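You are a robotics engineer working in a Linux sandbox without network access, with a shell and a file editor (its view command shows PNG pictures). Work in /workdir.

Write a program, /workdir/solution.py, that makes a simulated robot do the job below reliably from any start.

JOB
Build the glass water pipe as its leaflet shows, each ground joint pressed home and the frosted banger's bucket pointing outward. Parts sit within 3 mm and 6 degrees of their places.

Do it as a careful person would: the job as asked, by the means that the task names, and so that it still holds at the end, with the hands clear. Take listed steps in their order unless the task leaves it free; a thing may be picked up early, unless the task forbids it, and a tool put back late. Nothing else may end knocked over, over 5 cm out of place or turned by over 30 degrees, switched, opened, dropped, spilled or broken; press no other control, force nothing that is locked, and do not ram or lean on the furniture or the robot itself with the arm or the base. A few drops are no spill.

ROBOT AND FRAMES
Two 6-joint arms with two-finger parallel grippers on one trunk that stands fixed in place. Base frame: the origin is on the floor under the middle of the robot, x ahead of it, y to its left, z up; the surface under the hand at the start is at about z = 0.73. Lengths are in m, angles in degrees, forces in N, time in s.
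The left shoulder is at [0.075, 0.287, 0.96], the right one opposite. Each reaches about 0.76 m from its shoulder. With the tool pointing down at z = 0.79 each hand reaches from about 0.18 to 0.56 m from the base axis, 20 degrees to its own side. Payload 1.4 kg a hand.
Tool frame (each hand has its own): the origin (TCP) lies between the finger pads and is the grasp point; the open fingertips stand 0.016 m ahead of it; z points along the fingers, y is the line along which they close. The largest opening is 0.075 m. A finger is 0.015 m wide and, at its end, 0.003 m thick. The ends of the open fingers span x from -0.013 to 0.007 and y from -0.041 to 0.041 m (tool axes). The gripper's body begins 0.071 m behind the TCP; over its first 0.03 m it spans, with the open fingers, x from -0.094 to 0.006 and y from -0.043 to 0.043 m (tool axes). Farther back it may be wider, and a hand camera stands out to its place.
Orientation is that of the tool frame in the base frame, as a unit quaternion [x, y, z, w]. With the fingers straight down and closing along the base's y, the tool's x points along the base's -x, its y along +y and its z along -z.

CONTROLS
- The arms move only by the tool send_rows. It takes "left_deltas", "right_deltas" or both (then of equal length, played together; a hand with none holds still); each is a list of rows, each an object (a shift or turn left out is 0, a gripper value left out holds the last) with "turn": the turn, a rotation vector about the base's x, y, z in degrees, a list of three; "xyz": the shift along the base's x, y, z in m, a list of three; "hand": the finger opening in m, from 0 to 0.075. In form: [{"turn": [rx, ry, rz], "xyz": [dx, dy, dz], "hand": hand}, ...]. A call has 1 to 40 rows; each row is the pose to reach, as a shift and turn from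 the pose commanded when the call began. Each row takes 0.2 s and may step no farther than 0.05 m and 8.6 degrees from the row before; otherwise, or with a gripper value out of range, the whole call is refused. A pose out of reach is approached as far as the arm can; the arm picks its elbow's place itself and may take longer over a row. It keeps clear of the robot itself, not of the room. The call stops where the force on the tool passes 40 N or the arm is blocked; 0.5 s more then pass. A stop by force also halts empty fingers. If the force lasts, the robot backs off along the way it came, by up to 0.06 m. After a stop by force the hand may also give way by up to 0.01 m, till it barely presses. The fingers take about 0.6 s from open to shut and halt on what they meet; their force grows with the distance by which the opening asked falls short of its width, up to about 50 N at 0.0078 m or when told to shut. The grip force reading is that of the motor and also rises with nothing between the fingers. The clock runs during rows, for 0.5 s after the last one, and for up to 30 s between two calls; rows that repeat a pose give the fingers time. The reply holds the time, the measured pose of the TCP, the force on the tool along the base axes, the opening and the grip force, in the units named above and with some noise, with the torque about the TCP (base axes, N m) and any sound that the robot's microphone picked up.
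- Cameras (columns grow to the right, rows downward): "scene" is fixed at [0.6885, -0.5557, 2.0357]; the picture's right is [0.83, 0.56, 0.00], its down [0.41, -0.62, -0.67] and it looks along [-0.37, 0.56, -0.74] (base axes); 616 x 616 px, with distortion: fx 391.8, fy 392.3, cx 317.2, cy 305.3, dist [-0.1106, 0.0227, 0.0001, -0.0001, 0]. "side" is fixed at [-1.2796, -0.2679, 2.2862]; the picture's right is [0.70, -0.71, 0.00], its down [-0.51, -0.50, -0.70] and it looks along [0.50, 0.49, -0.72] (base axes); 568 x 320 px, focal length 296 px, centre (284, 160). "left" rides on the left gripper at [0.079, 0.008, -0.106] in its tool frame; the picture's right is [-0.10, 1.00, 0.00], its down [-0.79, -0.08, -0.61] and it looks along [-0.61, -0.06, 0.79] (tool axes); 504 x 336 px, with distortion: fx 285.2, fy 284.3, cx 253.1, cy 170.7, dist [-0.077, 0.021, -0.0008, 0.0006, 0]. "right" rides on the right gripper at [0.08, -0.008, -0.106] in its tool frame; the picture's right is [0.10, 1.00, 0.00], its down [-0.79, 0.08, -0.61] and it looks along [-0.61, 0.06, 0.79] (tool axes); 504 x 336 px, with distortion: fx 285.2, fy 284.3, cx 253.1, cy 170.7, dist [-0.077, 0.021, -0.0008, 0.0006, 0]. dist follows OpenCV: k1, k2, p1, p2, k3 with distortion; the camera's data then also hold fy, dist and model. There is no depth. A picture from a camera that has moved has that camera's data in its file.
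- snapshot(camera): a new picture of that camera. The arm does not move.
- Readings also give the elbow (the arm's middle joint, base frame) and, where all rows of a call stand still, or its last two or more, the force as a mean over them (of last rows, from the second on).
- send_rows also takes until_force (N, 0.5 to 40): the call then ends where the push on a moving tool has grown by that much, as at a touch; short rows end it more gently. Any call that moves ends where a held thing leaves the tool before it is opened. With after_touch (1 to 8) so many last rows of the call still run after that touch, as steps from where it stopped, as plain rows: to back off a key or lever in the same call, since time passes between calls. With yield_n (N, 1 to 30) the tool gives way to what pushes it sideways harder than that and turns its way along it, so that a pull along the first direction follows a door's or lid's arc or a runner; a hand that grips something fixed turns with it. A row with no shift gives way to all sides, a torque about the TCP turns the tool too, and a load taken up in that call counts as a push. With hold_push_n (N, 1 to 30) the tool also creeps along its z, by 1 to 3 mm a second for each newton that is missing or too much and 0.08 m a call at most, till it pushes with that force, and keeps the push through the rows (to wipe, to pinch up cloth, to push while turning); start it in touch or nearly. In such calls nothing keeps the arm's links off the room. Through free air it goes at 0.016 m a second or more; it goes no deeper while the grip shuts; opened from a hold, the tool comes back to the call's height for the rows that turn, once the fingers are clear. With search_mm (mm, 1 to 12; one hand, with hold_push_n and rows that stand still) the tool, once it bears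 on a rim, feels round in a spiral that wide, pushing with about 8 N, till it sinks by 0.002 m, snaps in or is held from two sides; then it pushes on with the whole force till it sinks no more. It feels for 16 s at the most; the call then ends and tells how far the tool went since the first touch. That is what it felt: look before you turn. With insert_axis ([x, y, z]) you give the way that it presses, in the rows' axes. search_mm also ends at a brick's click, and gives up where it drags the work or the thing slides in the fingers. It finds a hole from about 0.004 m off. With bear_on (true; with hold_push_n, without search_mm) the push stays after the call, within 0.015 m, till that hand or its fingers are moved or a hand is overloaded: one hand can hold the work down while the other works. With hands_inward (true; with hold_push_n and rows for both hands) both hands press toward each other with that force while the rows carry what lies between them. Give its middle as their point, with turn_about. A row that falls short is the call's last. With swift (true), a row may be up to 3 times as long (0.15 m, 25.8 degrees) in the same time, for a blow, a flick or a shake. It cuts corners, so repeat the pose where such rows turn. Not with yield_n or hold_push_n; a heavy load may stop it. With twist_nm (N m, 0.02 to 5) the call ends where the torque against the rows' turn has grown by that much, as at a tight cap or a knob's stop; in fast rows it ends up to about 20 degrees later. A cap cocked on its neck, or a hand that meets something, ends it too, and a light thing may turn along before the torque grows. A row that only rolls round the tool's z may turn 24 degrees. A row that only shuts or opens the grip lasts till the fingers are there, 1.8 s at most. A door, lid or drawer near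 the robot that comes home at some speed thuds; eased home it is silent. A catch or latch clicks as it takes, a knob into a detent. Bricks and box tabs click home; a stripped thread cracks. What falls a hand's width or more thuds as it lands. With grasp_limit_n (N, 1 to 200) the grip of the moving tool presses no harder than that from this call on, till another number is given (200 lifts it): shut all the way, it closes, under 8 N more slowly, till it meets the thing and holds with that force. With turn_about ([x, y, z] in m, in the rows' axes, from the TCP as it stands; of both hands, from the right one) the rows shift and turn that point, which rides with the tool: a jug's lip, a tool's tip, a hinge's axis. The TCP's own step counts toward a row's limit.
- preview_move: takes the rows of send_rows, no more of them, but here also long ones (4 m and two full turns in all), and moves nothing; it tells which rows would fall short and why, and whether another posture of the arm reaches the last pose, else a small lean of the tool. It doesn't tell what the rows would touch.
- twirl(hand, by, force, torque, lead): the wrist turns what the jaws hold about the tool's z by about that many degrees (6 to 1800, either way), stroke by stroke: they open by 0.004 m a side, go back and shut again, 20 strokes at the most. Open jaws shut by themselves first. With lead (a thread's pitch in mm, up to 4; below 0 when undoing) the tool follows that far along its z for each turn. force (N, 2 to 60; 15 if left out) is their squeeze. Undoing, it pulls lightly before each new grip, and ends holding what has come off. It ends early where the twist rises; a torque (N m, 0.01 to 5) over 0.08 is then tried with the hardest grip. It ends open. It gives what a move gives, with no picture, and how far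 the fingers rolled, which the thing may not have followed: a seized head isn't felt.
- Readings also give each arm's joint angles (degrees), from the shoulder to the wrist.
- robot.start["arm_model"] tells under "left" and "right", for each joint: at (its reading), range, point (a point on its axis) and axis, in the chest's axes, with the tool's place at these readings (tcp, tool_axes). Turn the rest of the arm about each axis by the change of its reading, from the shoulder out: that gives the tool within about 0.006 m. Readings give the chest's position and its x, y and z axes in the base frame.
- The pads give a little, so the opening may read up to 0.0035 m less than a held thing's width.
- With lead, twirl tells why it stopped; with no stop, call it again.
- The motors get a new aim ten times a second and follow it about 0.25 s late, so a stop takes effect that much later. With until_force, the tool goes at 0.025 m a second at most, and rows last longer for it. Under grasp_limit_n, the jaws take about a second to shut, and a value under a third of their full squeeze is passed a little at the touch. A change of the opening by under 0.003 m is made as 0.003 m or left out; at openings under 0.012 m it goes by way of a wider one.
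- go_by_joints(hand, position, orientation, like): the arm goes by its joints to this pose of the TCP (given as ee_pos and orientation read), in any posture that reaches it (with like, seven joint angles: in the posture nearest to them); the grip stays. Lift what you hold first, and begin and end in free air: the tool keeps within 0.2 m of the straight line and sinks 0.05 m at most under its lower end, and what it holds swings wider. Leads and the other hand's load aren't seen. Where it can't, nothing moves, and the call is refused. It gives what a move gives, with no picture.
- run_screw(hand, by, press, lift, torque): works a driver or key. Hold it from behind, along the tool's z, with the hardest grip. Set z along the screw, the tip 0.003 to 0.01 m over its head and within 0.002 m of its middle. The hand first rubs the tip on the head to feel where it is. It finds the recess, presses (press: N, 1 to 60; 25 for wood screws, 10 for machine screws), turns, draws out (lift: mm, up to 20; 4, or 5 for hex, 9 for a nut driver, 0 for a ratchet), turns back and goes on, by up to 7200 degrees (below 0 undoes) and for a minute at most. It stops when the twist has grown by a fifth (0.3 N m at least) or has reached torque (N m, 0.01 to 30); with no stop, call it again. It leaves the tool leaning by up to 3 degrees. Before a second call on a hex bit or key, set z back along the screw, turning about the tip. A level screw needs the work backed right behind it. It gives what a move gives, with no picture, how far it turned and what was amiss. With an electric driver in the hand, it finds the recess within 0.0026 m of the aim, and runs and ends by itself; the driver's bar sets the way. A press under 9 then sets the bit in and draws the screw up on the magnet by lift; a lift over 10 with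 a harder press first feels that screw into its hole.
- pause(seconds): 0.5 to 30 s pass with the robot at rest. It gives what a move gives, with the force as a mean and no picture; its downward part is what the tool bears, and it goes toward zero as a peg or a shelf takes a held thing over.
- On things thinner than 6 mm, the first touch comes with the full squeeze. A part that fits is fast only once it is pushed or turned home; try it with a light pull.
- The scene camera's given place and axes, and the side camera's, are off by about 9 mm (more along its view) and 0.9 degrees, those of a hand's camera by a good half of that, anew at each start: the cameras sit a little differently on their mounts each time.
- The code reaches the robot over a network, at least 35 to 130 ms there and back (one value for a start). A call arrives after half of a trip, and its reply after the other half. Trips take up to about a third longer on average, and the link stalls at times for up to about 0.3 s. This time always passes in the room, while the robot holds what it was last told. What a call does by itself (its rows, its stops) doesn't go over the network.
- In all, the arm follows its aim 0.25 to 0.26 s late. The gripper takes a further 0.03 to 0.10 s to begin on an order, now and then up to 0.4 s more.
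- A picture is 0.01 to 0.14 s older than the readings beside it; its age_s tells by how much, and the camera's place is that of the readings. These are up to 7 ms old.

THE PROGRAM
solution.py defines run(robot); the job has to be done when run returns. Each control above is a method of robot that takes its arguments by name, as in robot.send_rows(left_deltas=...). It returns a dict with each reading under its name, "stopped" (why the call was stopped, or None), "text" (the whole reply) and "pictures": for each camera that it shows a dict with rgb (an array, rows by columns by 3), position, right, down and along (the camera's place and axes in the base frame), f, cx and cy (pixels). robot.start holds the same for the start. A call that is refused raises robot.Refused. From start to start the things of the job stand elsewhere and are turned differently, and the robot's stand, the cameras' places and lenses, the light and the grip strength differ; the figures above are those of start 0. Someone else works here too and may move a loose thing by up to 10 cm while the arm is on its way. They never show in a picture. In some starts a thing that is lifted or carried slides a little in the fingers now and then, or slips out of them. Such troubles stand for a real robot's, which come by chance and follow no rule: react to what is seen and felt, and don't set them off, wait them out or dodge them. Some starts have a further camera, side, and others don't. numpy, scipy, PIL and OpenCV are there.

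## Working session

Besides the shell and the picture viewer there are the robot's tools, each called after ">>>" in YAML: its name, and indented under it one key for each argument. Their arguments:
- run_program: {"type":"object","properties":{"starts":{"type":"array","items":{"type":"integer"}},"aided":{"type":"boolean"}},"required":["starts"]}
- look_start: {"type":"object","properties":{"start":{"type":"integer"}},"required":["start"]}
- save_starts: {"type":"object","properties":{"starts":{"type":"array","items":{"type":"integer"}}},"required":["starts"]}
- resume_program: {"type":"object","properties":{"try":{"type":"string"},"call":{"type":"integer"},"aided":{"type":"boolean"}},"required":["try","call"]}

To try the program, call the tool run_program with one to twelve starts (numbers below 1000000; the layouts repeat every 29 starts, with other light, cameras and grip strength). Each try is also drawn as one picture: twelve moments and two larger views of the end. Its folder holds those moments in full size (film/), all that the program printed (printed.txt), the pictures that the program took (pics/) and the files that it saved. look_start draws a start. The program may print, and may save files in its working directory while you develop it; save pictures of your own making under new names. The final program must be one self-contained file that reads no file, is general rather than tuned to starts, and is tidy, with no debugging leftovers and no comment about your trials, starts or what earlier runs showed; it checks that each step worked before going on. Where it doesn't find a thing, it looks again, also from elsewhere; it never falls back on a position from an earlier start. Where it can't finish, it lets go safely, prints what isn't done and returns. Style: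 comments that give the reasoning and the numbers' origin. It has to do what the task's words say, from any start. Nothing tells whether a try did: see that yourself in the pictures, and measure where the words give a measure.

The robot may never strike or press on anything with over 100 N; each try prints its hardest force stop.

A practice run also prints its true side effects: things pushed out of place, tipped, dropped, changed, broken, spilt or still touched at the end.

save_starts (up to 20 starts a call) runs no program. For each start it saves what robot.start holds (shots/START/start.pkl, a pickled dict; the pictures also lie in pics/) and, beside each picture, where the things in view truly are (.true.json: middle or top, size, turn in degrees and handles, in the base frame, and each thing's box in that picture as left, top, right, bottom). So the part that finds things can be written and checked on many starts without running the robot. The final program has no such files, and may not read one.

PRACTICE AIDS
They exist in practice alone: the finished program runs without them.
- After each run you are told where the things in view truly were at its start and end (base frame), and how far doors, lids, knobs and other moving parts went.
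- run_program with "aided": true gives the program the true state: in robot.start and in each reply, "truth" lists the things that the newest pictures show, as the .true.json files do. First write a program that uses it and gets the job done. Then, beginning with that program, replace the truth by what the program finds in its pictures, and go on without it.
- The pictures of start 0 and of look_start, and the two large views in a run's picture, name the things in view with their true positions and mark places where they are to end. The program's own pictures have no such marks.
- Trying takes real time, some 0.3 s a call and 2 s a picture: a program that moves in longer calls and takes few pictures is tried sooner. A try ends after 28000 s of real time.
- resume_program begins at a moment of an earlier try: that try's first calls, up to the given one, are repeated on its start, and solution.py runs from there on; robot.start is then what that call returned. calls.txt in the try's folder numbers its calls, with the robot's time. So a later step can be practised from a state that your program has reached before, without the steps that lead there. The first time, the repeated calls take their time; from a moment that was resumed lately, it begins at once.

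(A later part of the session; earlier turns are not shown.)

View /workdir/start0/pics/000_scene.png

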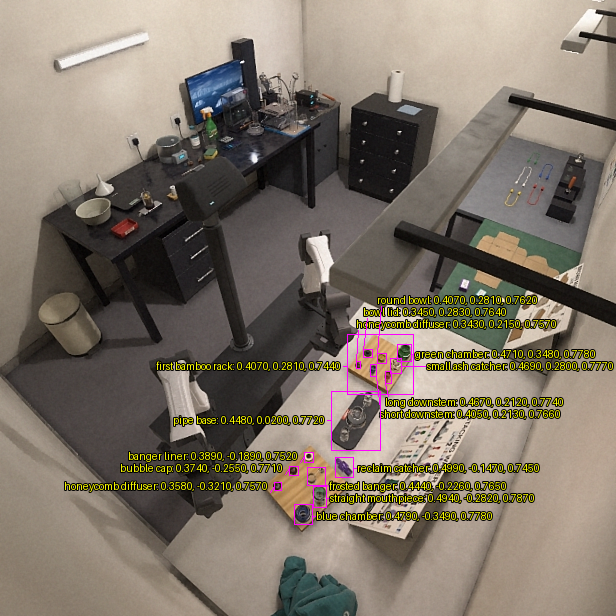

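```bash
cd /workdir; ls runs; ls runs/012*; ls runs/012*/pics | head -20; cat runs/012*/printed.txt | head -80; cat mont.py show_truth.py; ls shots/1 shots/1/pics; ls py pics
```

```text
002_start1
004_start0
005_start10
006_start10
007_start10
007_start2
007_start4
007_start5
007_start6
007_start9
008_start2
009_start10
010_start10
010_start17
010_start27
010_start3
011_start2
011_start31
012_start17
012_start3
013_start2
runs/012_start17:
calls.txt
film
film.png
pics
printed.txt
rec.pkl
solution.py

runs/012_start3:
calls.txt
film
film.png
pics
printed.txt
rec.pkl
solution.py
runs/012_start17/pics:
000_left.json
000_left.png
000_right.json
000_right.png
000_scene.json
000_scene.png
000_side.json
000_side.png
003_left.json
003_left.png
004_right.json
004_right.png
008_left.json
008_left.png
011_left.json
011_left.png
015_left.json
015_left.png
017_left.json
===== first diffuser plan 0.98 [ 10.  -7. -40.]
  grip 0.0118 42.1  [-0.6 -0.2 -2. ]
   truth lifted [0.313, 0.262, 0.805] tilt 1 yaw -87.0 [0.781, 0.829] true-est [-0.4  0.2 -0.3  0.4] est tilt 0.8 None
   truth at rim [0.397, 0.019, 0.841] tilt 1 yaw -120.0 [0.818, 0.865] true-est [-0.7 -0.8 -0.1 -0.1] est tilt 0.1 ([0.398, 0.02], -90.0, 0)
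   before t=23.4  F [-2.   1.1 -0.9] left [-0.3 -0.1 31.1] tilt 0.1
   down to 22 t=25.1  F [-0.9  0.9  0.5] left [ 1.  -1.6 26.9] tilt 0.4
   truth on rim [0.398, 0.018, 0.837] tilt 1 yaw -120.0 [0.813, 0.861] true-est [-1.4 -0.4 -0.7  0.1] est tilt 0.4 ([0.398, 0.02], -90.0, 0)
   truth at rim [0.398, 0.019, 0.841] tilt 1 yaw -120.0 [0.818, 0.865] true-est [-1.2 -0.8 -0.2 -0.3] est tilt 0.1 ([0.398, 0.02], -90.0, 0)
   before t=28.4  F [ 0.9 -1.1 -0.3] left [ 1.3 -0.  31.2] tilt 0.1
   down to 22 t=30.1  F [-0.7  0.   0.6] left [ 1.2 -1.  25.1] tilt 0.3
   down to 3 t=32.2  F [ 0.5 -0.6  0.4] left [0.6 0.1 3.2] tilt 0.2
   down to -2 t=33.8  F [-0.9  1.   2.1] left [ 0.6 -0.5  0.4] tilt 0.1
   truth touch [0.399, 0.02, 0.811] tilt 1 yaw -120.0 [0.787, 0.834] true-est [-0.5  0.8  0.1  0. ] est tilt 0.2 ([0.398, 0.02], -90.0, 0)
   push 4 t=35.5  F [-1.9  1.3  5.9] left [ 1.1  0.  -0.4] tilt 0.0
   push 8 t=37.0  F [-1.2  0.5  9.8] left [ 0.9  0.3 -0.7] tilt 0.1
   push 12 t=38.6  F [-0.9  0.7 13.3] left [ 0.4 -0.  -1.1] tilt 0.0
   truth pushed [0.399, 0.02, 0.811] tilt 1 yaw -120.0 [0.787, 0.834] true-est [0.2 0.3 1.4 1.3] est tilt 0.1 ([0.398, 0.02], -90.0, 0)
   eased t=40.6  F [ 0.3 -0.6  2.1] left [ 1.1 -0.9  0.3] tilt 0.3
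   opened t=41.8  F [ 0.8 -0.7  0.7] left [ 2.1 -0.8 -1.5] tilt 0.6
   truth released [0.399, 0.02, 0.81] tilt 0 yaw -120.0 [0.787, 0.834] true-est [ 1.   0.1  0.  -0. ] est tilt 0.0 ([0.398, 0.02], -90.0, 0)
===== reclaim catcher plan 0.93 [10. 45. 40.]
  grip 0.0213 42.4  [-1.3  0.  -1.7]
   truth lifted [0.462, -0.157, 0.817] tilt 1 yaw -85.0 [0.783, 0.85] true-est [-0.  -0.1  0.1 -0.2] est tilt 1.1 ([0.398, 0.02], -90.0, 0)
   truth at rim [0.399, -0.061, 0.841] tilt 0 yaw -90.0 [0.807, 0.875] true-est [ 0.2 -0.2 -0.2  0.7] est tilt 0.2 ([0.398, 0.02], -90.0, 0)
   before t=67.0  F [ 2.4  2.  -0.9] left [ 0.7 -0.9 22.3] tilt 0.2
   down to 15 t=68.7  F [0.7 0.3 0.1] left [ 0.4 -0.8 17.2] tilt 0.3
   down to 3 t=70.4  F [-0.4 -0.5  0.5] left [-0.2 -1.2  5.3] tilt 0.5
   down to -2 t=72.0  F [0.4 0.1 4.8] left [ 0.1 -0.   2.5] tilt 0.4
   truth touch [0.398, -0.06, 0.822] tilt 1 yaw -90.0 [0.788, 0.855] true-est [-0.8 -0.1  0.3  0.1] est tilt 0.6 ([0.398, 0.02], -90.0, 0)
   push 4 t=73.6  F [-0.2  0.   6.5] left [ 0.5 -0.8  2.1] tilt 0.5
   push 8 t=75.2  F [ 0.6  0.6 10.9] left [ 0.5 -0.7  1.4] tilt 0.5
   push 12 t=76.8 heard: snap F [ 0.6  0.6 13.9] left [-0.  -1.1 -0.1] tilt 0.4
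   truth pushed [0.398, -0.06, 0.821] tilt 1 yaw -90.0 [0.787, 0.854] true-est [0.2 0.7 1.9 1.8] est tilt 0.4 ([0.398, 0.02], -90.0, 0)
   push 16 t=78.4  F [-0.3  0.1 17.6] left [-0.4 -1.  -0.5] tilt 0.4
   push 20 t=80.0  F [-0.5 -0.1 20.8] left [-0.2 -1.4 -0.9] tilt 0.2
   push 25 t=81.5  F [-1.2 -0.8 24.9] left [-2.4 -2.2 -2.8] tilt 0.3
   truth pushed [0.398, -0.06, 0.821] tilt 1 yaw -90.0 [0.787, 0.854] true-est [2.1 1.5 4.4 4.4] est tilt 0.3 ([0.398, 0.02], -90.0, 0)
   eased t=83.5  F [-0.8 -0.6  3.3] left [ 0.4 -0.3  1.7] tilt 0.5
   opened t=84.7  F [ 0.4 -0.   1.3] left [ 3.7 -1.2 -0.8] tilt 1.1
   truth released [0.398, -0.06, 0.821] tilt 0 yaw -90.0 [0.787, 0.854] true-est [-0.1  0.   2.   2. ] est tilt 0.0 ([0.398, 0.02], -90.0, 0)
===== long downstem plan 0.98 [ 10.  -7. -30.]
  grip 0.0224 43.0  [ 1.1 -0.1 -0.1]
   truth lifted [0.435, 0.269, 0.821] tilt 1 yaw -87.0 [0.78, 0.861] true-est [-0.5 -0.1 -0.1 -0.1] est tilt 0.1 None
   truth at rim [0.399, 0.1, 0.85] tilt 0 yaw -110.0 [0.809, 0.891] true-est [-0.  -0.4 -0.8  0.2] est tilt 0.2 ([0.398, 0.02], -90.0, 0)
   before t=109.7  F [ 0.1 -0.2  0.5] left [ 0.9  0.6 59.8] tilt 0.2
   down to 50 t=111.3  F [ 0.2 -0.1  0.7] left [ 0.8  0.9 50.3] tilt 0.2
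   down to 15 t=114.1  F [-0.2 -0.3  0.8] left [ 0.9  0.8 14.8] tilt 0.1
   down to 3 t=115.7  F [ 0.3 -0.5  2.5] left [-0.1  0.7  3.9] tilt 0.2
   down to -2 t=117.2  F [ 0.9 -0.6  4.5] left [0.  0.6 3.7] tilt 0.2
   truth touch [0.398, 0.1, 0.794] tilt 0 yaw -109.0 [0.753, 0.834] true-est [-0.6 -0.4 -0.4 -0.5] est tilt 0.2 ([0.398, 0.02], -90.0, 0)
   push 4 t=118.9  F [-0.3 -0.2  7.6] left [0.  0.6 3.1] tilt 0.1
   push 8 t=120.4 heard: snap F [-0.7  0.3 10.6] left [-0.6  0.5  2.2] tilt 0.1
   push 12 t=122.0  F [-0.3  0.2 15.6] left [-0.9  0.4  1.8] tilt 0.1
   truth pushed [0.398, 0.1, 0.793] tilt 0 yaw -109.0 [0.752, 0.833] true-est [ 0.6 -0.7  0.6  0.6] est tilt 0.1 ([0.398, 0.02], -90.0, 0)
   push 16 t=123.6  F [-1.   0.7 19.4] left [-1.5  0.7  1.1] tilt 0.2
   push 20 t=125.2  F [-2.2  1.6 22.3] left [-1.5  1.2  0.8] tilt 0.3
   push 25 t=126.7  F [-1.6  0.5 26.9] left [-3.5  2.8 -0.7] tilt 0.6
   truth pushed [0.398, 0.1, 0.793] tilt 0 yaw -109.0 [0.752, 0.833] true-est [ 2.2 -2.2  3.   2.8] est tilt 0.6 ([0.398, 0.02], -90.0, 0)
   eased t=128.8  F [ 0.  -0.3  3.5] left [-0.1  0.7  2.4] tilt 0.1
   opened t=129.9  F [ 0.5 -0.3  1.5] left [ 1.6 -0.3  1.3] tilt 0.5
   truth released [0.398, 0.1, 0.793] tilt 0 yaw -109.0 [0.752, 0.833] true-est [-0.3 -0.   2.   2. ] est tilt 0.0 ([0.398, 0.02], -90.0, 0)
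===== frosted banger plan 0.87 [ 15. -15. -20.]
  grip 0.0251 42.7  [-2.5  0.3 -0.2]
   truth lifted [0.393, -0.185, 0.811] tilt 1 yaw -104.0 [0.783, 0.839] true-est [ 1.3 -0.2  0.3 -0.4 -1.7] est tilt 1.8 ([0.398, 0.02], -90.0, 0)
   truth at rim [0.399, -0.086, 0.884] tilt 2 yaw -91.0 [0.856, 0.913] true-est [ 0.7 -0.4 -0.8  1.1 -1. ] est tilt 0.3 ([0.398, 0.02], -90.0, 0)
   before t=157.3  F [-1.2 -0.6 -0.4] left [-0.3  0.1 23.9] tilt 0.3
   down to 15 t=159.0  F [0.4 0.3 0.6] left [ 0.2  0.5 18.1] tilt 0.1
   down to 3 t=160.8  F [0.3 0.6 1. ] left [-0.7  0.2  4.9] tilt 0.3
   down to -2 t=162.3  F [0.6 0.8 4.4] left [-0.8  1.2  1.7] tilt 0.5
   truth touch [0.398, -0.085, 0.862] tilt 2 yaw -91.0 [0.833, 0.891] true-est [ 0.5 -0.6 -2.   1.2 -1.2] est tilt 0.5 ([0.398, 0.02], -90.0, 0)
   push 4 t=164.0  F [-1.   0.2  6.1] left [-0.6  0.6  0.2] tilt 0.4
   push 8 t=165.6  F [-1.3  0.5  9.2] left [-0.9 -0.  -1.6] tilt 0.1
   push 12 t=167.2 heard: snap F [ 0.1  1.3 13.7] left [-1.4 -0.5 -3.1] tilt 0.1
   truth pushed [0.398, -0.085, 0.86] tilt 2 yaw -90.0 [0.831, 0.889] true-est [ 1.   1.1  0.9  3.8 -0.4] est tilt 0.1 ([0.398, 0.02], -90.0, 0)
   push 16 t=168.8  F [-1.5  1.6 16.5] left [-0.7 -1.5 -4.3] tilt 0.6
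   push 20 t=170.3  F [-1.1  2.2 18.8] left [-0.7 -2.6 -5.8] tilt 1.3
   push 25 t=171.6 stopped in row 3 (right hand): the held thing left the tool; the commanded pose is now the measured one F [-0.1 -0.2 -0.4] left [ -9.5 -35.5 -54.9] tilt 9.7
   eased t=173.5  F [-0.6 -0.5 -1.1] left [ -3.7  -3.6 -10.7] tilt 1.3
   opened t=174.9  F [ 0.6  0.4 -0.4] left [-3.4 -3.4 -9. ] tilt 1.2
   truth released [0.376, -0.099, 0.861] tilt 0 yaw -109.0 [0.833, 0.888] true-est [ 0.2  1.2  0.   0.  -0.2] est tilt 0.0 ([0.41, -0.001], -109.0, 0)
import sys,cv2,numpy as np
def mont(ims,cols,out='/tmp/a.png',scale=1,flip=False,labels=None):
    ims=[cv2.imread(i) if isinstance(i,str) else i for i in ims]
    if flip: ims=[np.ascontiguousarray(i[::-1,::-1]) for i in ims]
    if scale!=1: ims=[cv2.resize(i,None,fx=scale,fy=scale,interpolation=cv2.INTER_CUBIC if scale>1 else cv2.INTER_AREA) for i in ims]
    h=max(i.shape[0] for i in ims);w=max(i.shape[1] for i in ims);rows=-(-len(ims)//cols)
    W=np.zeros((rows*h,cols*w,3),np.uint8)
    for k,i in enumerate(ims):
        y,x=(k//cols)*h,(k%cols)*w;W[y:y+i.shape[0],x:x+i.shape[1]]=i
        if labels is not None: cv2.putText(W,str(labels[k]),(x+3,y+14),0,.45,(0,255,255),1,cv2.LINE_AA)
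    cv2.imwrite(out,W)
if __name__=='__main__':
    import os
    f=sys.argv[4:];mont(f,int(sys.argv[1]),scale=float(sys.argv[2]),flip=int(sys.argv[3]),labels=[os.path.basename(x) for x in f])
import json,pickle,sys,glob
def things(s):
    out={}
    for f in glob.glob(f'shots/{s}/pics/*.true.json'):
        for t in json.load(open(f))['things']:
            out[(t['name'],tuple(t['centre']))]=t
    return list(out.values())
if __name__=='__main__':
  for s in map(int,sys.argv[1:]):
    st=pickle.load(open(f'shots/{s}/start.pkl','rb'))
    print('== start',s,st['left_ee_pos'],st['right_ee_pos'],list(st['pictures']))
    for t in sorted(things(s),key=lambda t:t['centre'][1]):
        print('  ',t['name'].ljust(22),t['centre'],t['size'],t['yaw'],t['tilt'],t['foot_top_z'],{k:v for k,v in t.items() if k not in('name','centre','size','yaw','tilt','foot_top_z','box')})
shots/1:
pics
start.pkl

shots/1/pics:
000_left.json
000_left.png
000_left.true.json
000_right.json
000_right.png
000_right.true.json
000_scene.json
000_scene.png
000_scene.true.json
000_side.json
000_side.png
000_side.true.json
py

pics:
```

```bash
cd /workdir; f=$(ls runs/012_start17/pics/*_{left,right}.png | sort | awk 'NR%9==3' | head -12); python3 mont.py 3 1 1 $f; ls runs/012_start17/pics/*.png | wc -l
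```

```text
156
```

View /tmp/a.png

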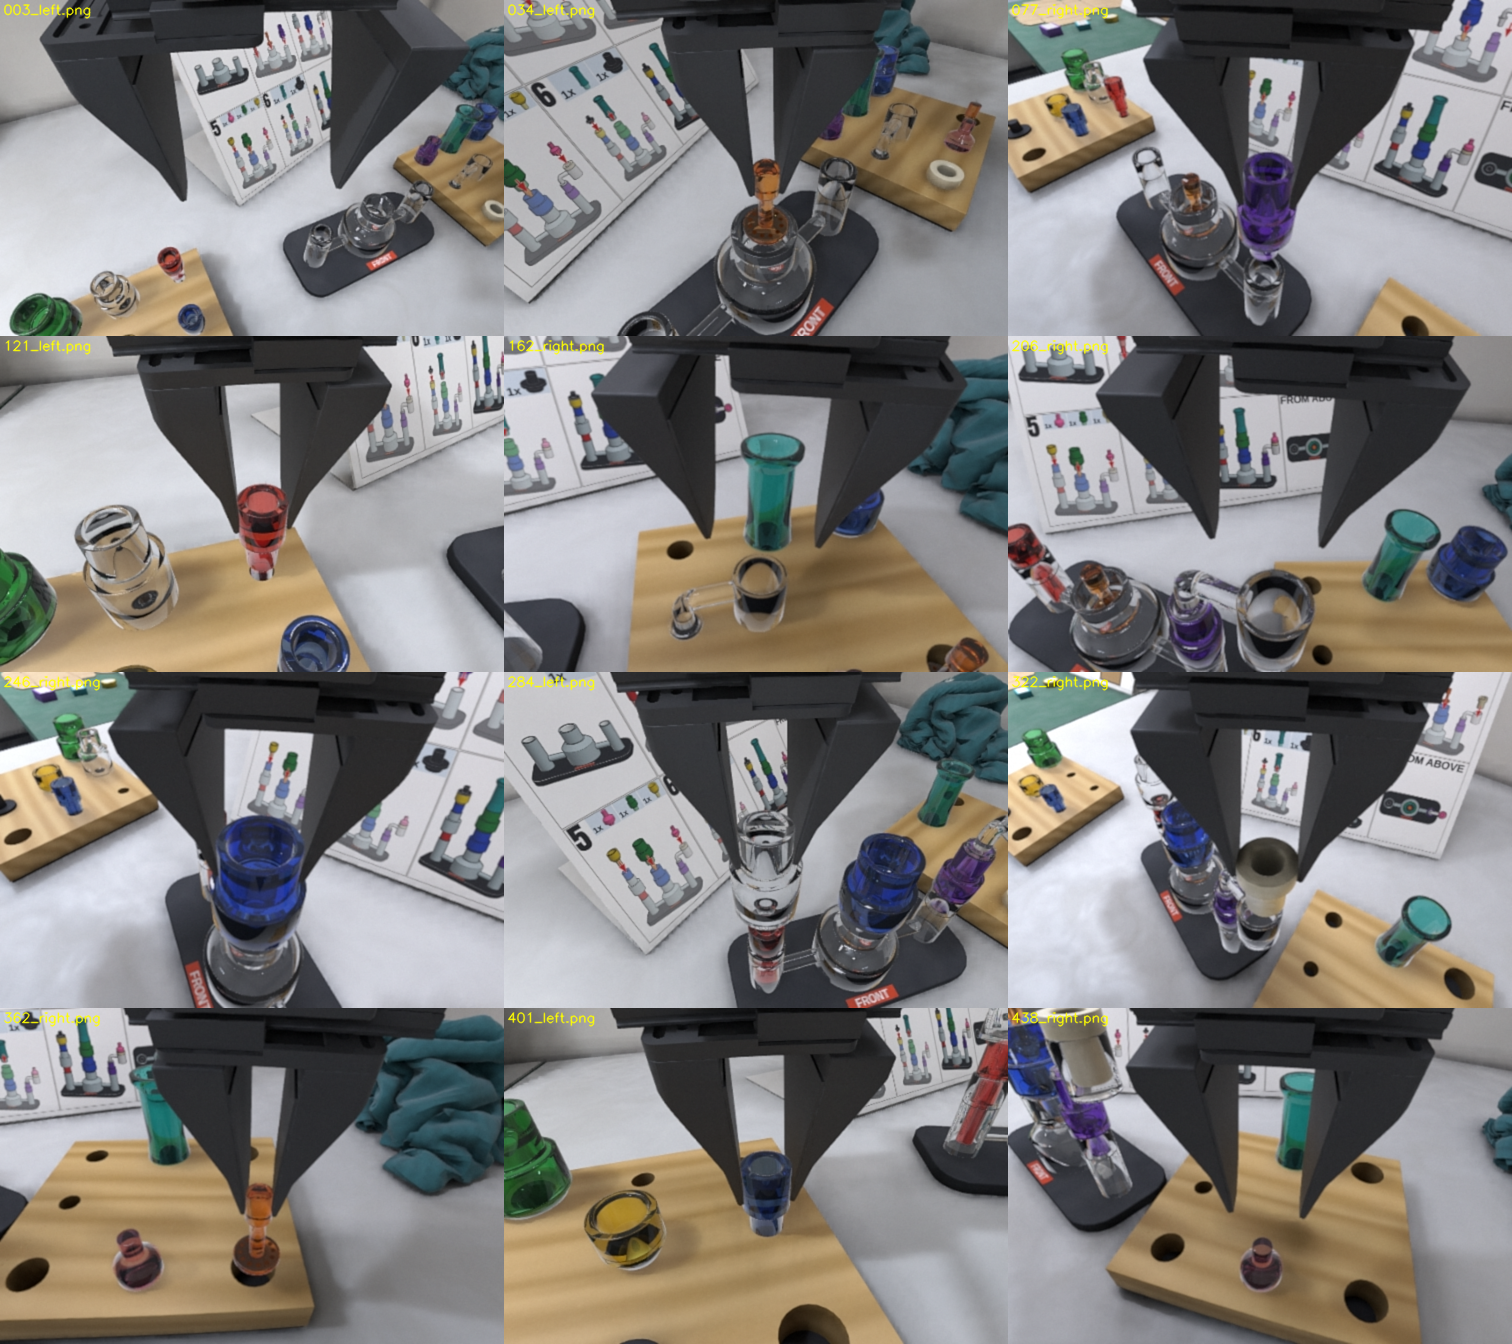

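```bash
cd /workdir; cat > /tmp/l.py <<'E'
import sys;sys.path.insert(0,'/workdir')
from show_truth import things
import numpy as np
for s in range(29):
    T=things(s);g=lambda n:[t for t in T if t['name']==n]
    R=g('first bamboo rack')+g('second bamboo rack');b=g('pipe base')
    out=[]
    for t in T:
        if t['foot_top_z'][0]<.7325 and t['name'] not in('pipe base','first bamboo rack','second bamboo rack') and t['size'][0]<.12 and 'leaf' not in t['name']:
            out.append('%s %s y%d t%d z%s'%(t['name'].split()[0][:5]+t['name'].split()[-1][:4],t['centre'][:2],t['yaw'],t['tilt'],t['foot_top_z'][1]))
    L=[t for t in T if 'leaf' in t['name']]
    print(s,'B',b and b[0]['centre'][:2],'R',[(r['centre'][:2],int(r['yaw']+90)) for r in R],'L',L and (L[0]['centre'][:2],L[0]['yaw']),out)
print(set(t['name'] for s in range(29) for t in things(s)))
E
python3 /tmp/l.py
```

```text
0 B [0.448, 0.02] R [([0.407, 0.281], -2)] L [] ['reclacatc [0.499, -0.147] y-15 t90 z0.76']
1 B [0.498, 0.07] R [([0.478, 0.345], 12)] L [] ['longdown [0.574, 0.22] y-96 t85 z0.759', 'smallcatc [0.436, 0.501] y168 t90 z0.772', 'roundbowl [0.389, 0.447] y43 t73 z0.77']
2 B [] R [([0.523, 0.252], -18), ([0.551, -0.302], -5)] L [] []
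3 B [0.448, 0.07] R [([0.421, 0.32], 13), ([0.453, -0.213], -7)] L [] []
4 B [] R [([0.467, 0.279], 2), ([0.493, -0.24], -12)] L [] ['shortdown [0.491, 0.435] y162 t82 z0.757']
5 B [] R [([0.492, 0.34], 0), ([0.484, -0.209], -5)] L [] ['longdown [0.568, 0.223] y-113 t85 z0.759', 'frostbang [0.494, -0.111] y-67 t15 z0.8', 'shortdown [0.326, 0.462] y-28 t82 z0.757']
6 B [0.398, 0.02] R [([0.381, -0.221], -1)] L [] ['smallcatc [0.353, 0.458] y-128 t90 z0.772']
7 B [0.448, -0.03] R [([0.405, 0.276], -2)] L [] ['longdown [0.383, 0.127] y76 t85 z0.759', 'shortdown [0.452, 0.119] y-10 t82 z0.76']
8 B [] R [([0.478, 0.343], 13), ([0.486, -0.192], -5)] L [] []
9 B [] R [([0.454, 0.304], -1), ([0.43, -0.232], -1)] L [] []
10 B [] R [([0.478, 0.267], 5), ([0.51, -0.233], 2)] L [] []
11 B [0.398, 0.02] R [([0.371, 0.264], 3)] L [] ['longdown [0.294, 0.367] y159 t0 z0.811', 'shortdown [0.377, 0.44] y14 t82 z0.757']
12 B [0.448, -0.03] R [([0.453, -0.305], -1)] L [] ['shortdown [0.435, 0.131] y156 t82 z0.757']
13 B [0.498, 0.12] R [([0.426, 0.413], 14)] L [] ['longdown [0.515, 0.321] y-93 t0 z0.811']
14 B [0.398, -0.03] R [([0.384, -0.316], -1)] L [] ['reclacatc [0.519, -0.207] y-60 t90 z0.76', 'frostbang [0.399, -0.219] y-96 t14 z0.799']
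15 B [] R [([0.505, 0.306], 0), ([0.492, -0.209], -8)] L [] ['bangeline [0.376, -0.079] y-143 t83 z0.765', 'longdown [0.347, 0.229] y-159 t85 z0.759', 'reclacatc [0.366, -0.134] y91 t90 z0.76']Traceback (most recent call last):
  File "/tmp/l.py", line 9, in <module>
    if t['foot_top_z'][0]<.7325 and t['name'] not in('pipe base','first bamboo rack','second bamboo rack') and t['size'][0]<.12 and 'leaf' not in t['name']:
       ~^^^^^^^^^^^^^^
KeyError: 'foot_top_z'
```

```bash
cd /workdir; grep -E "=====|grip " runs/012_start17/printed.txt | paste - - | cut -c1-140; cat > /tmp/b.py <<'E'
from devload import *
exec(open('/workdir/devtruth.py').read())
R=load('/workdir/runs/012_start17/rec.pkl');E=[e for e in R['rec'] if 'pics' in e and e['call']=='snapshot'];w=World();ims=[]
for e in (E[0],E[9],E[27],E[60]):
    v=replay(R,e,w);im=cv2.resize(v.rgb[...,::-1],None,fx=2,fy=2,interpolation=cv2.INTER_CUBIC)
    for t in e['r']['truth']:
        b=t['box'];b=b if not isinstance(b,dict) else list(b.values())[0]
        cv2.rectangle(im,(int(b[0]*2),int(b[1]*2)),(int(b[2]*2),int(b[3]*2)),(0,255,255),1)
    ims.append(im)
print(E[0]['r']['truth'][:3]);print([t for t in E[0]['r']['truth'] if 'leaf' in t['name']], E[0]['r'].keys())
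mont(ims,2,flip=True)
E
python3 /tmp/b.py
```

```text
===== first diffuser plan 0.98 [ 10.  -7. -40.]	  grip 0.0118 42.1  [-0.6 -0.2 -2. ]
===== reclaim catcher plan 0.93 [10. 45. 40.]	  grip 0.0213 42.4  [-1.3  0.  -1.7]
===== long downstem plan 0.98 [ 10.  -7. -30.]	  grip 0.0224 43.0  [ 1.1 -0.1 -0.1]
===== frosted banger plan 0.87 [ 15. -15. -20.]	  grip 0.0251 42.7  [-2.5  0.3 -0.2]
===== blue chamber plan 0.91 [ 10. -35.  41.]	  grip 0.0372 42.6  [-0.3  1.   0.6]
===== small ash catcher plan 0.98 [ 10.   3. -29.]	  grip 0.0258 42.7  [-1.4 -0.4 -1.6]
===== banger liner plan 0.71 [  5. -84.  31.]	  grip 0.0289 42.9  [-0.5 -0.2 -0.7]
===== second diffuser plan 0.96 [15. -5. 41.]	  grip 0.0118 41.7  [ 0.5 -0.5 -0.4]
===== short downstem plan 0.97 [ 15.  -7. -29.]	  grip 0.0224 42.6  [-1.8 -0.4 -1.5]
===== bubble cap plan 0.98 [10. 15. 31.]	  grip 0.0106 39.0  [ 0.2 -0.8 -0.4]
===== green chamber plan 0.96 [ 15.  13. -39.]	  grip 0.0369 41.1  [-1.4  0.2 -1.2]
===== round bowl plan 0.96 [ 15.   3. -29.]	  grip 0.0312 40.7  [ 0.2  0.5 -0.4]
===== straight mouthpiece plan 0.86 [25. 15. 41.]	  grip 0.0357 43.0  [ 0.5 -0.5 -1. ]
===== bowl lid plan 0.96 [ 15.   3. -29.]	  grip 0.0114 44.0  [0.8 0.2 0.1]Traceback (most recent call last):
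  File "/tmp/b.py", line 5, in <module>
    v=replay(R,e,w);im=cv2.resize(v.rgb[...,::-1],None,fx=2,fy=2,interpolation=cv2.INTER_CUBIC)
  File "/workdir/devload.py", line 29, in replay
    w.fit([(v,[w.base,*w.racks.values()])],(14,8,4,3))
    ~~~~~^^^^^^^^^^^^^^^^^^^^^^^^^^^^^^^^^^^^^^^^^^^^^
  File "lib", line 569, in fit
  File "lib", line 551, in measure
  File "lib", line 517, in outline
ValueError: matmul: Input operand 0 does not have enough dimensions (has 0, gufunc core with signature (n?,k),(k,m?)->(n?,m?) requires 1)
```

View /tmp/a.png

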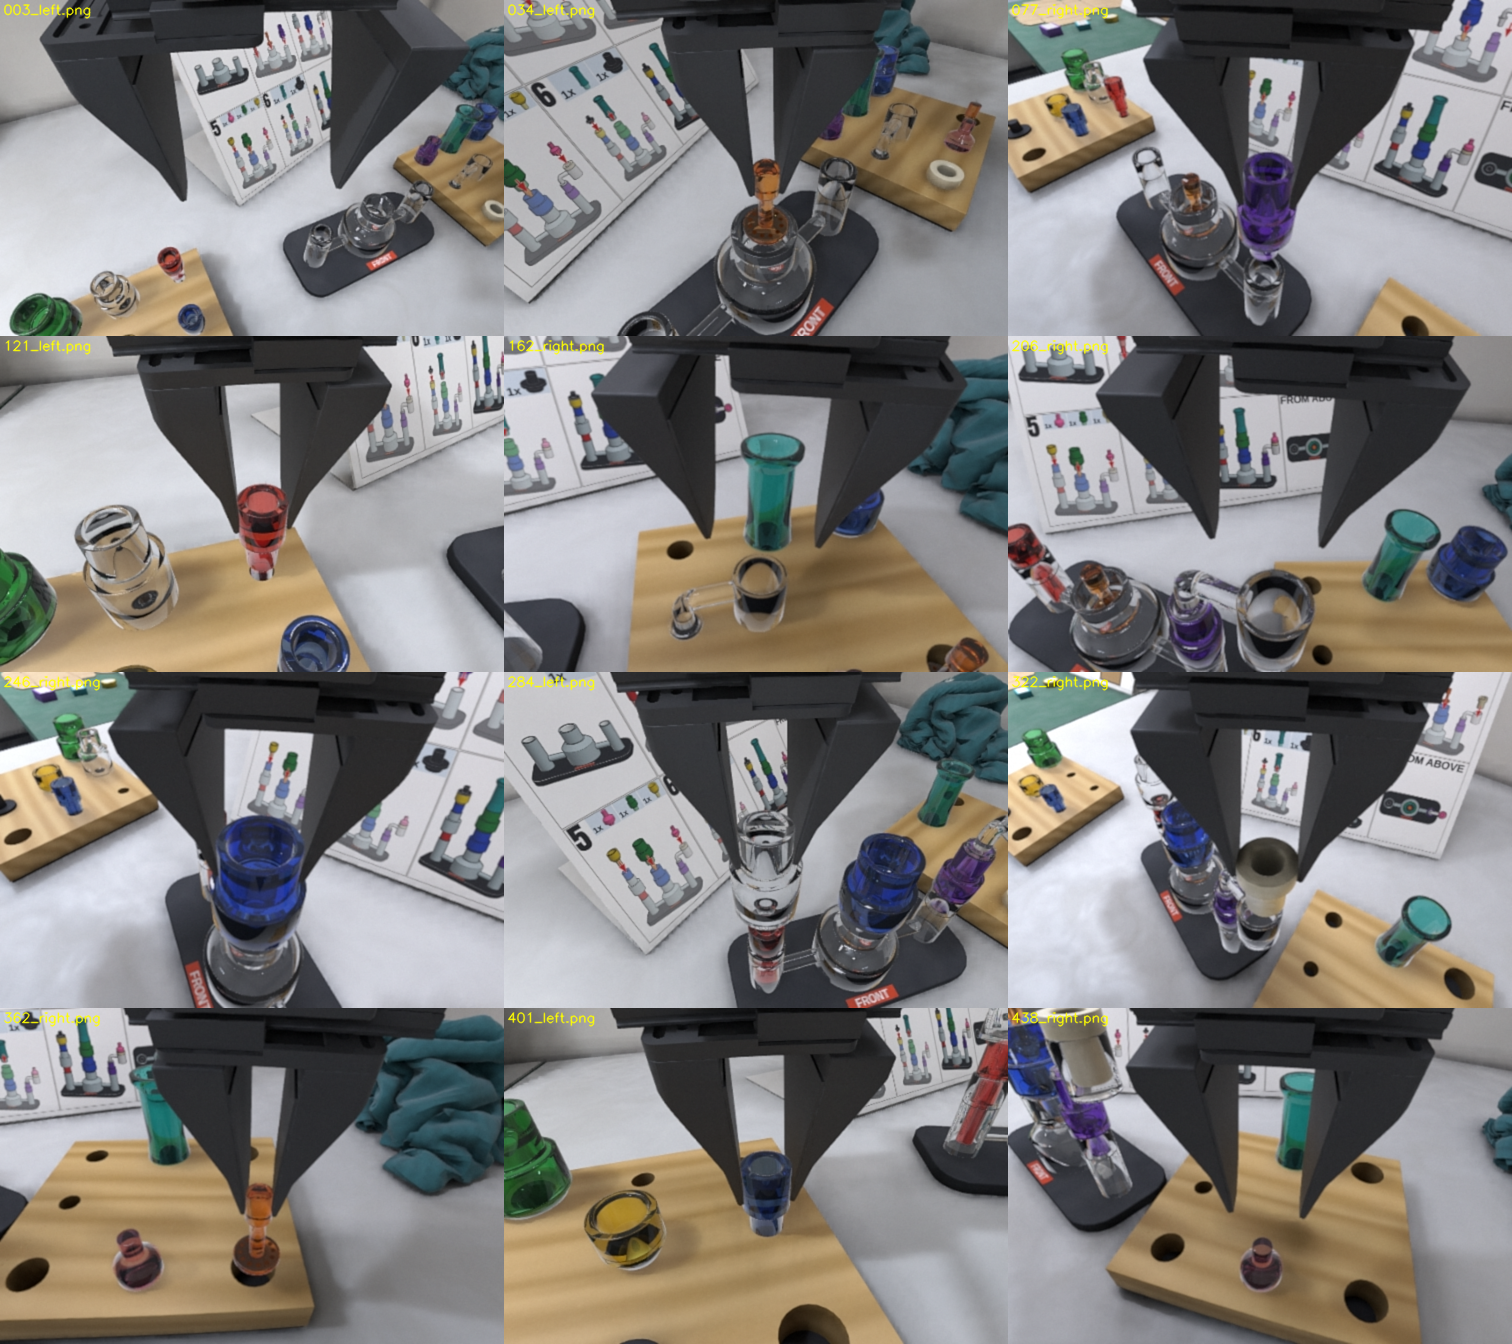

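```bash
cd /workdir; sed -i 's/v=replay(R,e,w)/v=replay(R,e,w,False)/; s/for e in (E\[0\],E\[9\],E\[27\],E\[60\])/for e in (E[0],E[27])/' /tmp/b.py; python3 /tmp/b.py
```

```text
Traceback (most recent call last):
  File "/tmp/b.py", line 7, in <module>
    b=t['box'];b=b if not isinstance(b,dict) else list(b.values())[0]
      ~^^^^^^^
KeyError: 'box'
```

```bash
cd /workdir; cat > /tmp/b.py <<'E'
from devload import *
R=load('/workdir/runs/012_start17/rec.pkl');E=[e for e in R['rec'] if 'pics' in e and e['call']=='snapshot']
for t in E[0]['r']['truth']: print(t)
print(E[0]['r'].keys(), E[0]['r']['text'][:600])
import json
print(json.load(open('/workdir/shots/1/pics/000_left.true.json')))
E
python3 /tmp/b.py; ls runs/012_start17/pics | tail -4
```

```text
{'name': 'honeycomb diffuser', 'centre': [0.314, 0.262, 0.757], 'size': [0.026, 0.026, 0.047], 'yaw': -87.0, 'tilt': 0, 'foot_top_z': [0.734, 0.781]}
{'name': 'honeycomb diffuser', 'centre': [0.352, -0.302, 0.757], 'size': [0.026, 0.026, 0.047], 'yaw': -85.0, 'tilt': 0, 'foot_top_z': [0.734, 0.781]}
{'name': 'banger liner', 'centre': [0.34, -0.166, 0.752], 'size': [0.03, 0.03, 0.037], 'yaw': -85.0, 'tilt': 0, 'foot_top_z': [0.734, 0.771]}
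{'name': 'bubble cap', 'centre': [0.346, -0.234, 0.771], 'size': [0.027, 0.027, 0.04], 'yaw': -85.0, 'tilt': 0, 'foot_top_z': [0.751, 0.791]}
{'name': 'bowl lid', 'centre': [0.31, 0.33, 0.764], 'size': [0.032, 0.032, 0.027], 'yaw': -87.0, 'tilt': 0, 'foot_top_z': [0.751, 0.778]}
{'name': 'long downstem', 'centre': [0.437, 0.269, 0.774], 'size': [0.024, 0.024, 0.081], 'yaw': -87.0, 'tilt': 0, 'foot_top_z': [0.734, 0.815]}
{'name': 'reclaim catcher', 'centre': [0.464, -0.156, 0.771], 'size': [0.03, 0.03, 0.067], 'yaw': -85.0, 'tilt': 0, 'foot_top_z': [0.738, 0.805]}
{'name': 'blue chamber', 'centre': [0.475, -0.291, 0.778], 'size': [0.049, 0.047, 0.081], 'yaw': -85.0, 'tilt': 0, 'foot_top_z': [0.738, 0.819]}
{'name': 'small ash catcher', 'centre': [0.433, 0.337, 0.777], 'size': [0.038, 0.038, 0.079], 'yaw': -87.0, 'tilt': 0, 'foot_top_z': [0.738, 0.817]}
{'name': 'frosted banger', 'centre': [0.404, -0.186, 0.765], 'size': [0.069, 0.03, 0.055], 'yaw': -85.0, 'tilt': 0, 'foot_top_z': [0.738, 0.793]}
{'name': 'short downstem', 'centre': [0.375, 0.266, 0.766], 'size': [0.024, 0.024, 0.065], 'yaw': -87.0, 'tilt': 0, 'foot_top_z': [0.734, 0.799]}
{'name': 'green chamber', 'centre': [0.43, 0.405, 0.778], 'size': [0.049, 0.047, 0.081], 'yaw': -87.0, 'tilt': 0, 'foot_top_z': [0.738, 0.819]}
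{'name': 'round bowl', 'centre': [0.372, 0.333, 0.762], 'size': [0.032, 0.032, 0.049], 'yaw': -87.0, 'tilt': 0, 'foot_top_z': [0.738, 0.787]}
{'name': 'straight mouthpiece', 'centre': [0.47, -0.223, 0.787], 'size': [0.041, 0.039, 0.099], 'yaw': -85.0, 'tilt': 0, 'foot_top_z': [0.738, 0.837]}
{'name': 'second bamboo rack', 'centre': [0.408, -0.229, 0.744], 'size': [0.2, 0.18, 0.029], 'yaw': -85.0, 'tilt': 0, 'foot_top_z': [0.73, 0.759]}
{'name': 'first bamboo rack', 'centre': [0.372, 0.333, 0.744], 'size': [0.2, 0.18, 0.029], 'yaw': -87.0, 'tilt': 0, 'foot_top_z': [0.73, 0.759]}
dict_keys(['stopped', 'text', 'taken', 'truth']) taken
{'time_s': 0.0, 'things': [{'name': 'honeycomb diffuser', 'centre': [0.432, 0.266, 0.757], 'size': [0.026, 0.026, 0.047], 'yaw': -78.0, 'tilt': 0, 'foot_top_z': [0.734, 0.781], 'box': [300, 112, 319, 137]}, {'name': 'honeycomb diffuser', 'centre': [0.438, -0.287, 0.757], 'size': [0.026, 0.026, 0.047], 'yaw': -89.0, 'tilt': 0, 'foot_top_z': [0.734, 0.781]}, {'name': 'banger liner', 'centre': [0.436, -0.151, 0.752], 'size': [0.03, 0.03, 0.037], 'yaw': -89.0, 'tilt': 0, 'foot_top_z': [0.734, 0.771], 'box': [-10, 146, 7, 169]}, {'name': 'bubble cap', 'centre': [0.437, -0.219, 0.771], 'size': [0.027, 0.027, 0.04], 'yaw': -89.0, 'tilt': 0, 'foot_top_z': [0.751, 0.791]}, {'name': 'bowl lid', 'centre': [0.417, 0.332, 0.764], 'size': [0.032, 0.032, 0.027], 'yaw': -78.0, 'tilt': 0, 'foot_top_z': [0.751, 0.778], 'box': [356, 94, 385, 121]}, {'name': 'long downstem', 'centre': [0.574, 0.22, 0.74], 'size': [0.024, 0.024, 0.081], 'yaw': -96.0, 'tilt': 85, 'foot_top_z': [0.72, 0.759], 'box': [270, 177, 288, 220]}, {'name': 'reclaim catcher', 'centre': [0.56, -0.149, 0.771], 'size': [0.03, 0.03, 0.067], 'yaw': -89.0, 'tilt': 0, 'foot_top_z': [0.738, 0.805], 'box':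 [21, 211, 56, 246]}, {'name': 'blue chamber', 'centre': [0.562, -0.285, 0.778], 'size': [0.049, 0.047, 0.081], 'yaw': -89.0, 'tilt': 0, 'foot_top_z': [0.738, 0.819]}, {'name': 'small ash catcher', 'centre': [0.436, 0.501, 0.748], 'size': [0.038, 0.038, 0.079], 'yaw': 168.0, 'tilt': 90, 'foot_top_z': [0.723, 0.772], 'box': [470, 87, 517, 123]}, {'name': 'frosted banger', 'centre': [0.498, -0.175, 0.765], 'size': [0.069, 0.03, 0.055], 'yaw': -89.0, 'tilt': 0, 'foot_top_z': [0.738, 0.793], 'box': [-10, 184, 30, 215]}, {'name': 'short downstem', 'centre': [0.492, 0.279, 0.766], 'size': [0.024, 0.024, 0.065], 'yaw': -78.0, 'tilt': 0, 'foot_top_z': [0.734, 0.799], 'box': [312, 158, 322, 190]}, {'name': 'green chamber', 'centre': [0.524, 0.425, 0.778], 'size': [0.049, 0.047, 0.081], 'yaw': -78.0, 'tilt': 0, 'foot_top_z': [0.738, 0.819], 'box': [410, 162, 465, 216]}, {'name': 'round bowl', 'centre': [0.389, 0.447, 0.742], 'size': [0.032, 0.032, 0.049], 'yaw': 43.0, 'tilt': 73, 'foot_top_z': [0.715, 0.77], 'box': [459, 41, 502, 90]}, {'name': 'straight mouthpiece', 'centre': [0.561, -0.217, 0.787], 'size': [0.041, 0.039, 0.099], 'yaw': -89.0, 'tilt': 0, 'foot_top_z': [0.738, 0.837], 'box': [-10, 212, 23, 266]}, {'name': 'first bamboo rack', 'centre': [0.478, 0.345, 0.744], 'size': [0.2, 0.18, 0.029], 'yaw': -78.0, 'tilt': 0, 'foot_top_z': [0.73, 0.759], 'box': [277, 48, 465, 214]}, {'name': 'pipe base', 'centre': [0.498, 0.07, 0.772], 'size': [0.22, 0.096, 0.085], 'yaw': -90.0, 'tilt': 0, 'foot_top_z': [0.73, 0.815], 'box': [85, 132, 248, 216]}]}
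655_left.json
655_left.png
660_left.json
660_left.png
```

```bash
cd /workdir; mkdir -p old; cp -r src old/src_v1; mv e[1-7].py e9.py t[1-7].py geo0.py kin.py kin0.py devlib.py old/ ; cat > src/10_math.py <<'E'
# ----------------------------------------------------------------------------- rigid motions
# A pose is a 4 x 4 matrix. Most helpers also take stacks of them, for the planner's sake.

UP = np.array([0.0, 0.0, 1.0])
MM = 1e-3
DEG = np.pi / 180


def length(v):
    return np.linalg.norm(v, axis=-1)


def unit(v):
    return v / (length(v)[..., None] + 1e-12)


def skew(v):
    return np.array([[0, -v[2], v[1]], [v[2], 0, -v[0]], [-v[1], v[0], 0]])


def turn(rotvec):
    """Rotation matrix of a rotation vector in radians."""
    rotvec = np.array(rotvec, float)
    return Rotation.from_rotvec(rotvec.reshape(-1, 3)).as_matrix().reshape(rotvec.shape + (3,))


def rotvec_of(matrix):
    return Rotation.from_matrix(matrix).as_rotvec()


def frame(place=(0, 0, 0), axes=np.eye(3)):
    pose = np.zeros(np.broadcast_shapes(np.shape(place)[:-1], np.shape(axes)[:-2]) + (4, 4))
    pose[..., :3, :3], pose[..., :3, 3], pose[..., 3, 3] = axes, place, 1
    return pose


def upright(place, yaw=0.0):
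    return frame(place, turn(np.multiply.outer(yaw, UP)))


def shifted(pose, by):
    return frame(pose[..., :3, 3] + by, pose[..., :3, :3])


def inverse(pose):
    back = pose[..., :3, :3].swapaxes(-1, -2)
    return frame(-(back @ pose[..., :3, 3:])[..., 0], back)


def carry(pose, points):
    """Points given in a pose's frame, seen from outside it."""
    moved = np.asarray(points) @ pose[..., :3, :3].swapaxes(-1, -2)
    return moved + (pose[:, None, :3, 3] if pose.ndim == moved.ndim == 3 else pose[..., :3, 3])


def nudge(step):
    """The small motion with this shift and rotation vector."""
    return frame(step[:3], turn(step[3:]))


def adjoint(pose):
    """Maps a small motion in a frame's own axes to the same motion about the world's origin."""
    out = np.zeros((6, 6))
    out[:3, :3] = out[3:, 3:] = pose[:3, :3]
    out[:3, 3:] = skew(pose[:3, 3]) @ pose[:3, :3]
    return out


def between(a, b):
    """Shift and rotation vector, in the world's axes, that lead from pose a to pose b."""
    return (b - a)[:3, 3], rotvec_of(b[:3, :3] @ a[:3, :3].T)


def moved_by(pose, shift, rotvec):
    return frame(pose[:3, 3] + shift, turn(rotvec) @ pose[:3, :3])


def angle_between(a, b):
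    return np.arccos(np.clip((unit(a) * unit(b)).sum(-1), -1, 1))


def swing(a, b):
    """The shortest rotation that takes direction a to direction b."""
    axis = np.cross(a, b)
    if length(axis) < 1e-9:
        axis = np.cross(a, [0.36, 0.48, 0.8]) * 1e-9
    return turn(unit(axis * 1e6) * np.arctan2(length(axis), a @ b))


def heading(v):
    return np.arctan2(v[..., 1], v[..., 0])


def wrapped(angle):
    return (angle + np.pi) % (2 * np.pi) - np.pi


def tool_axes(yaw, pitch):
    """Fingers closing level, pointing along this heading, pitched this far forward of straight down."""
    return turn(np.multiply.outer(yaw, UP)) @ turn(np.multiply.outer(np.pi - pitch, (0, 1, 0)))


def combinations(*choices):
    """Every combination of these values, one flat array for each."""
    return [values.ravel() for values in np.meshgrid(*choices, indexing="ij")]


E
cat > src/20_kin.py <<'E'
# ----------------------------------------------------------------------------- the arms
# Joint ranges and link lengths are those of robot.start["arm_model"], turned back to zero angles.
# side is 1 for the left arm and -1 for the right one, its mirror image.

JOINT_LOW = np.array([-148, -88, 2, -88, 2, -118]) * DEG
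JOINT_HIGH = np.array([173, 118, 175, 88, 178, 118]) * DEG
ELBOW_STRAIGHT = np.arctan2(0.06, 0.245)
UPPER_ARM, FOREARM, WRIST_LINK, TOOL_LENGTH, TOOL_OFFSET = 0.264, np.hypot(0.06, 0.245), 0.074, 0.1663, 0.044
SHOULDER = {side: np.array([0.06, 0.3 * side, 0.96]) for side in (1, -1)}


def arm_plane(yaw):
    """The level directions along and across the upright plane in which the arm folds."""
    c, s = np.cos(yaw), np.sin(yaw)
    return np.stack([c, s, 0 * c], -1), np.stack([-s, c, 0 * c], -1)


def leaning(angle, first, second):
    return np.cos(angle)[..., None] * first + np.sin(angle)[..., None] * second


def forward(side, q):
    """Tool pose, and a point on each joint's axis with its direction."""
    q1, q2, q3, q4, q5, q6 = np.moveaxis(q, -1, 0)
    out, across = arm_plane(-side * q1)
    link, hinge = leaning(q2 + q3 + q4, UP, out), leaning(q2 + q3 + q4, out, -UP)
    z = leaning(q5, -side * across, link)
    x = leaning(-side * q6, hinge, np.cross(z, hinge))
    shoulder = SHOULDER[side] + 0.02 * out
    elbow = shoulder + UPPER_ARM * leaning(q2, UP, out)
    fourth = elbow + FOREARM * leaning(q2 + q3 - ELBOW_STRAIGHT, UP, out)
    wrist = fourth + WRIST_LINK * link
    tool = frame(wrist + TOOL_OFFSET * x + TOOL_LENGTH * z, np.stack([x, np.cross(z, x), z], -1))
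    points = np.stack([shoulder - 0.02 * out, shoulder, elbow, fourth, wrist, wrist + 0.035 * z], -2)
    return tool, points, np.stack([0 * out - side * UP, across, across, across, -side * hinge, -side * z], -2)


def joints_for(side, pose):
    """Joint angles, elbow up, for a tool pose; out of reach the elbow comes out overstretched."""
    x, z = pose[..., :3, 0], pose[..., :3, 2]
    wrist = pose[..., :3, 3] - TOOL_OFFSET * x - TOOL_LENGTH * z - SHOULDER[side]
    out, across = arm_plane(heading(wrist))
    lean = np.arctan2((z * out).sum(-1), z[..., 2]) % (2 * np.pi)
    reach = (wrist * out).sum(-1) - WRIST_LINK * np.sin(lean) - 0.02
    rise = wrist[..., 2] - WRIST_LINK * np.cos(lean)
    cosine = (reach ** 2 + rise ** 2 - UPPER_ARM ** 2 - FOREARM ** 2) / (2 * UPPER_ARM * FOREARM)
    bend = np.where(cosine <= 1, np.arccos(np.clip(cosine, -1, 1)), 1 - cosine)
    q2 = np.arctan2(reach, rise) - np.arctan2(FOREARM * np.sin(bend), UPPER_ARM + FOREARM * np.cos(bend))
    q3 = bend + ELBOW_STRAIGHT
    hinge = leaning(lean, out, -UP)
    roll = np.arctan2((x * np.cross(z, hinge)).sum(-1), (x * hinge).sum(-1))
    return np.stack([-side * heading(wrist), q2, q3, lean - q2 - q3, angle_between(z, -side * across), -side * roll], -1)


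def joint_margin(q):
    """How far, as an angle, the nearest joint is from its stop. The elbow counts half from straight,
    where a few degrees give next to no further reach, and stops short of folding onto the trunk.
    The fifth joint keeps away from its ends, where the fourth and sixth line up."""
    stops = np.minimum(q - JOINT_LOW, JOINT_HIGH - q) - np.array([0, 0, 25, 0, 12, 0]) * DEG * (q > -9) * [
        0, 0, 0, 0, 1, 0]
    return np.minimum(stops.min(-1), np.minimum((q[..., 2] - ELBOW_STRAIGHT) / 2 - 5 * DEG, 150 * DEG - q[..., 2]))


def gravity_torques(tool, points, axes):
    """Rough torque of the arm's own weight on each joint; only its course over the postures matters."""
    middles = [(points[1] + points[2]) / 2, (points[2] + points[3]) / 2, points[4], points[5],
               carry(tool, (-0.04, 0, -0.1))]
    masses = np.array([1.3, 1.0, 0.45, 0.4, 0.7])
    moments = [masses[max(j - 1, 0):] @ (middles[max(j - 1, 0):] - points[j]) for j in range(6)]
    return 9.81 * (np.cross(moments, -UP) * axes).sum(1)


E
python3 - <<'E'
import re
p='/workdir/src/20_kin.py';s=open(p).read()
a=s.index('    stops = np.minimum');b=s.index('def gravity')
s=s[:a]+'''    elbow, fifth = q[..., 2], q[..., 4]
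    return np.minimum.reduce([np.minimum(q - JOINT_LOW, JOINT_HIGH - q).min(-1), 150 * DEG - elbow,
                              (elbow - ELBOW_STRAIGHT) / 2 - 5 * DEG, 75 * DEG - abs(fifth - 90 * DEG)])


'''+s[b:]
open(p,'w').write(s)
old={};new={}
exec(''.join(open('/workdir/old/src_v1/'+f).read() for f in('00_head.py','10_math.py','20_kin.py')),old)
exec(''.join(open('/workdir/src/'+f).read() for f in('00_head.py','10_math.py','20_kin.py')),new)
import numpy as np,time
for s in(1,-1):
    Q=np.random.uniform([-1,-.3,.4,-1,.4,-2],[1,1,2,1.4,2.7,2],(200,6));T,P,A=new['forward'](s,Q)
    e=[0,0,0,0]
    for i,q in enumerate(Q):
        t,p,a=old['forward'](s,q);e=np.maximum(e,[abs(t-T[i]).max(),abs(p-P[i]).max(),abs(a-A[i]).max(),abs(old['joints_for'](s,t)-new['joints_for'](s,t)).max()])
    print(e,np.median(abs(new['joints_for'](s,T)-Q).max(1)))
t=time.time()
for i in range(200): new['forward'](s,q)
print((time.time()-t)/200);t=time.time()
for i in range(200): new['inverse'](T[0]);new['nudge'](q)
print((time.time()-t)/200)
E
```

```text
[1.13797860e-15 2.99908640e-04 9.99200722e-16 4.71728212e-12] 1.4868106745780096e-12
[1.05471187e-15 2.99855455e-04 8.32667268e-16 4.54164484e-12] 1.33854038963932e-12
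9.236574172973633e-05
1.3589859008789062e-05
```

```bash
cd /workdir; cat > /tmp/b.py <<'E'
import pickle,glob,json
names={}
for f in glob.glob('runs/*/rec.pkl'):
    R=pickle.load(open(f,'rb'))
    for e in R['rec']:
        for t in e['r'].get('truth') or []: names.setdefault(t['name'],(f,t))
for f in glob.glob('shots/*/pics/*.true.json'):
    for t in json.load(open(f))['things']: names.setdefault(t['name'],(f,t))
for n,t in names.items():
    if not any(k in n for k in('down','bang','cham','bowl','catch','diff','cap','rack','mouth')): print(n,t)
E
python3 /tmp/b.py; grep -l -i "leaflet\|card\|instruc" shots/*/pics/*.true.json | wc -l; python3 mont.py 4 0.8 0 shots/{1,2,5,6,10,13,19,28}/pics/000_scene.png
```

```text
pipe base ('runs/010_start27/rec.pkl', {'name': 'pipe base', 'centre': [0.448, -0.08, 0.772], 'size': [0.22, 0.096, 0.085], 'yaw': -90.0, 'tilt': 0, 'foot_top_z': [0.73, 0.815]})
pipe leaflet ('runs/010_start27/rec.pkl', {'name': 'pipe leaflet', 'centre': [0.739, -0.197, 0.863], 'size': [0.42, 0.193, 0.265], 'yaw': -81.0, 'tilt': 0, 'foot_top_z': [0.73, 0.995]})
teal t-shirt ('runs/010_start10/rec.pkl', {'name': 'teal t-shirt', 'centre': [0.701, -0.532, 0.774], 'corners': [[0.553, -0.467, 0.737], [0.6, -0.617, 0.732], [0.776, -0.595, 0.791], [0.772, -0.442, 0.733]], 'top_z': 0.874, 'own_corners': [[0.693, -0.438, 0.733], [0.72, -0.542, 0.732], [0.572, -0.451, 0.742], [0.76, -0.463, 0.731]], 'lies_open': 0.12, 'neck': [0.669, -0.642, 0.734]})
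probe module ('runs/012_start3/rec.pkl', {'name': 'probe module', 'centre': [0.613, 0.43, 0.424], 'size': [0.02, 0.015, 0.035], 'yaw': -90.0, 'tilt': 0, 'foot_top_z': [0.407, 0.442]})
0
```

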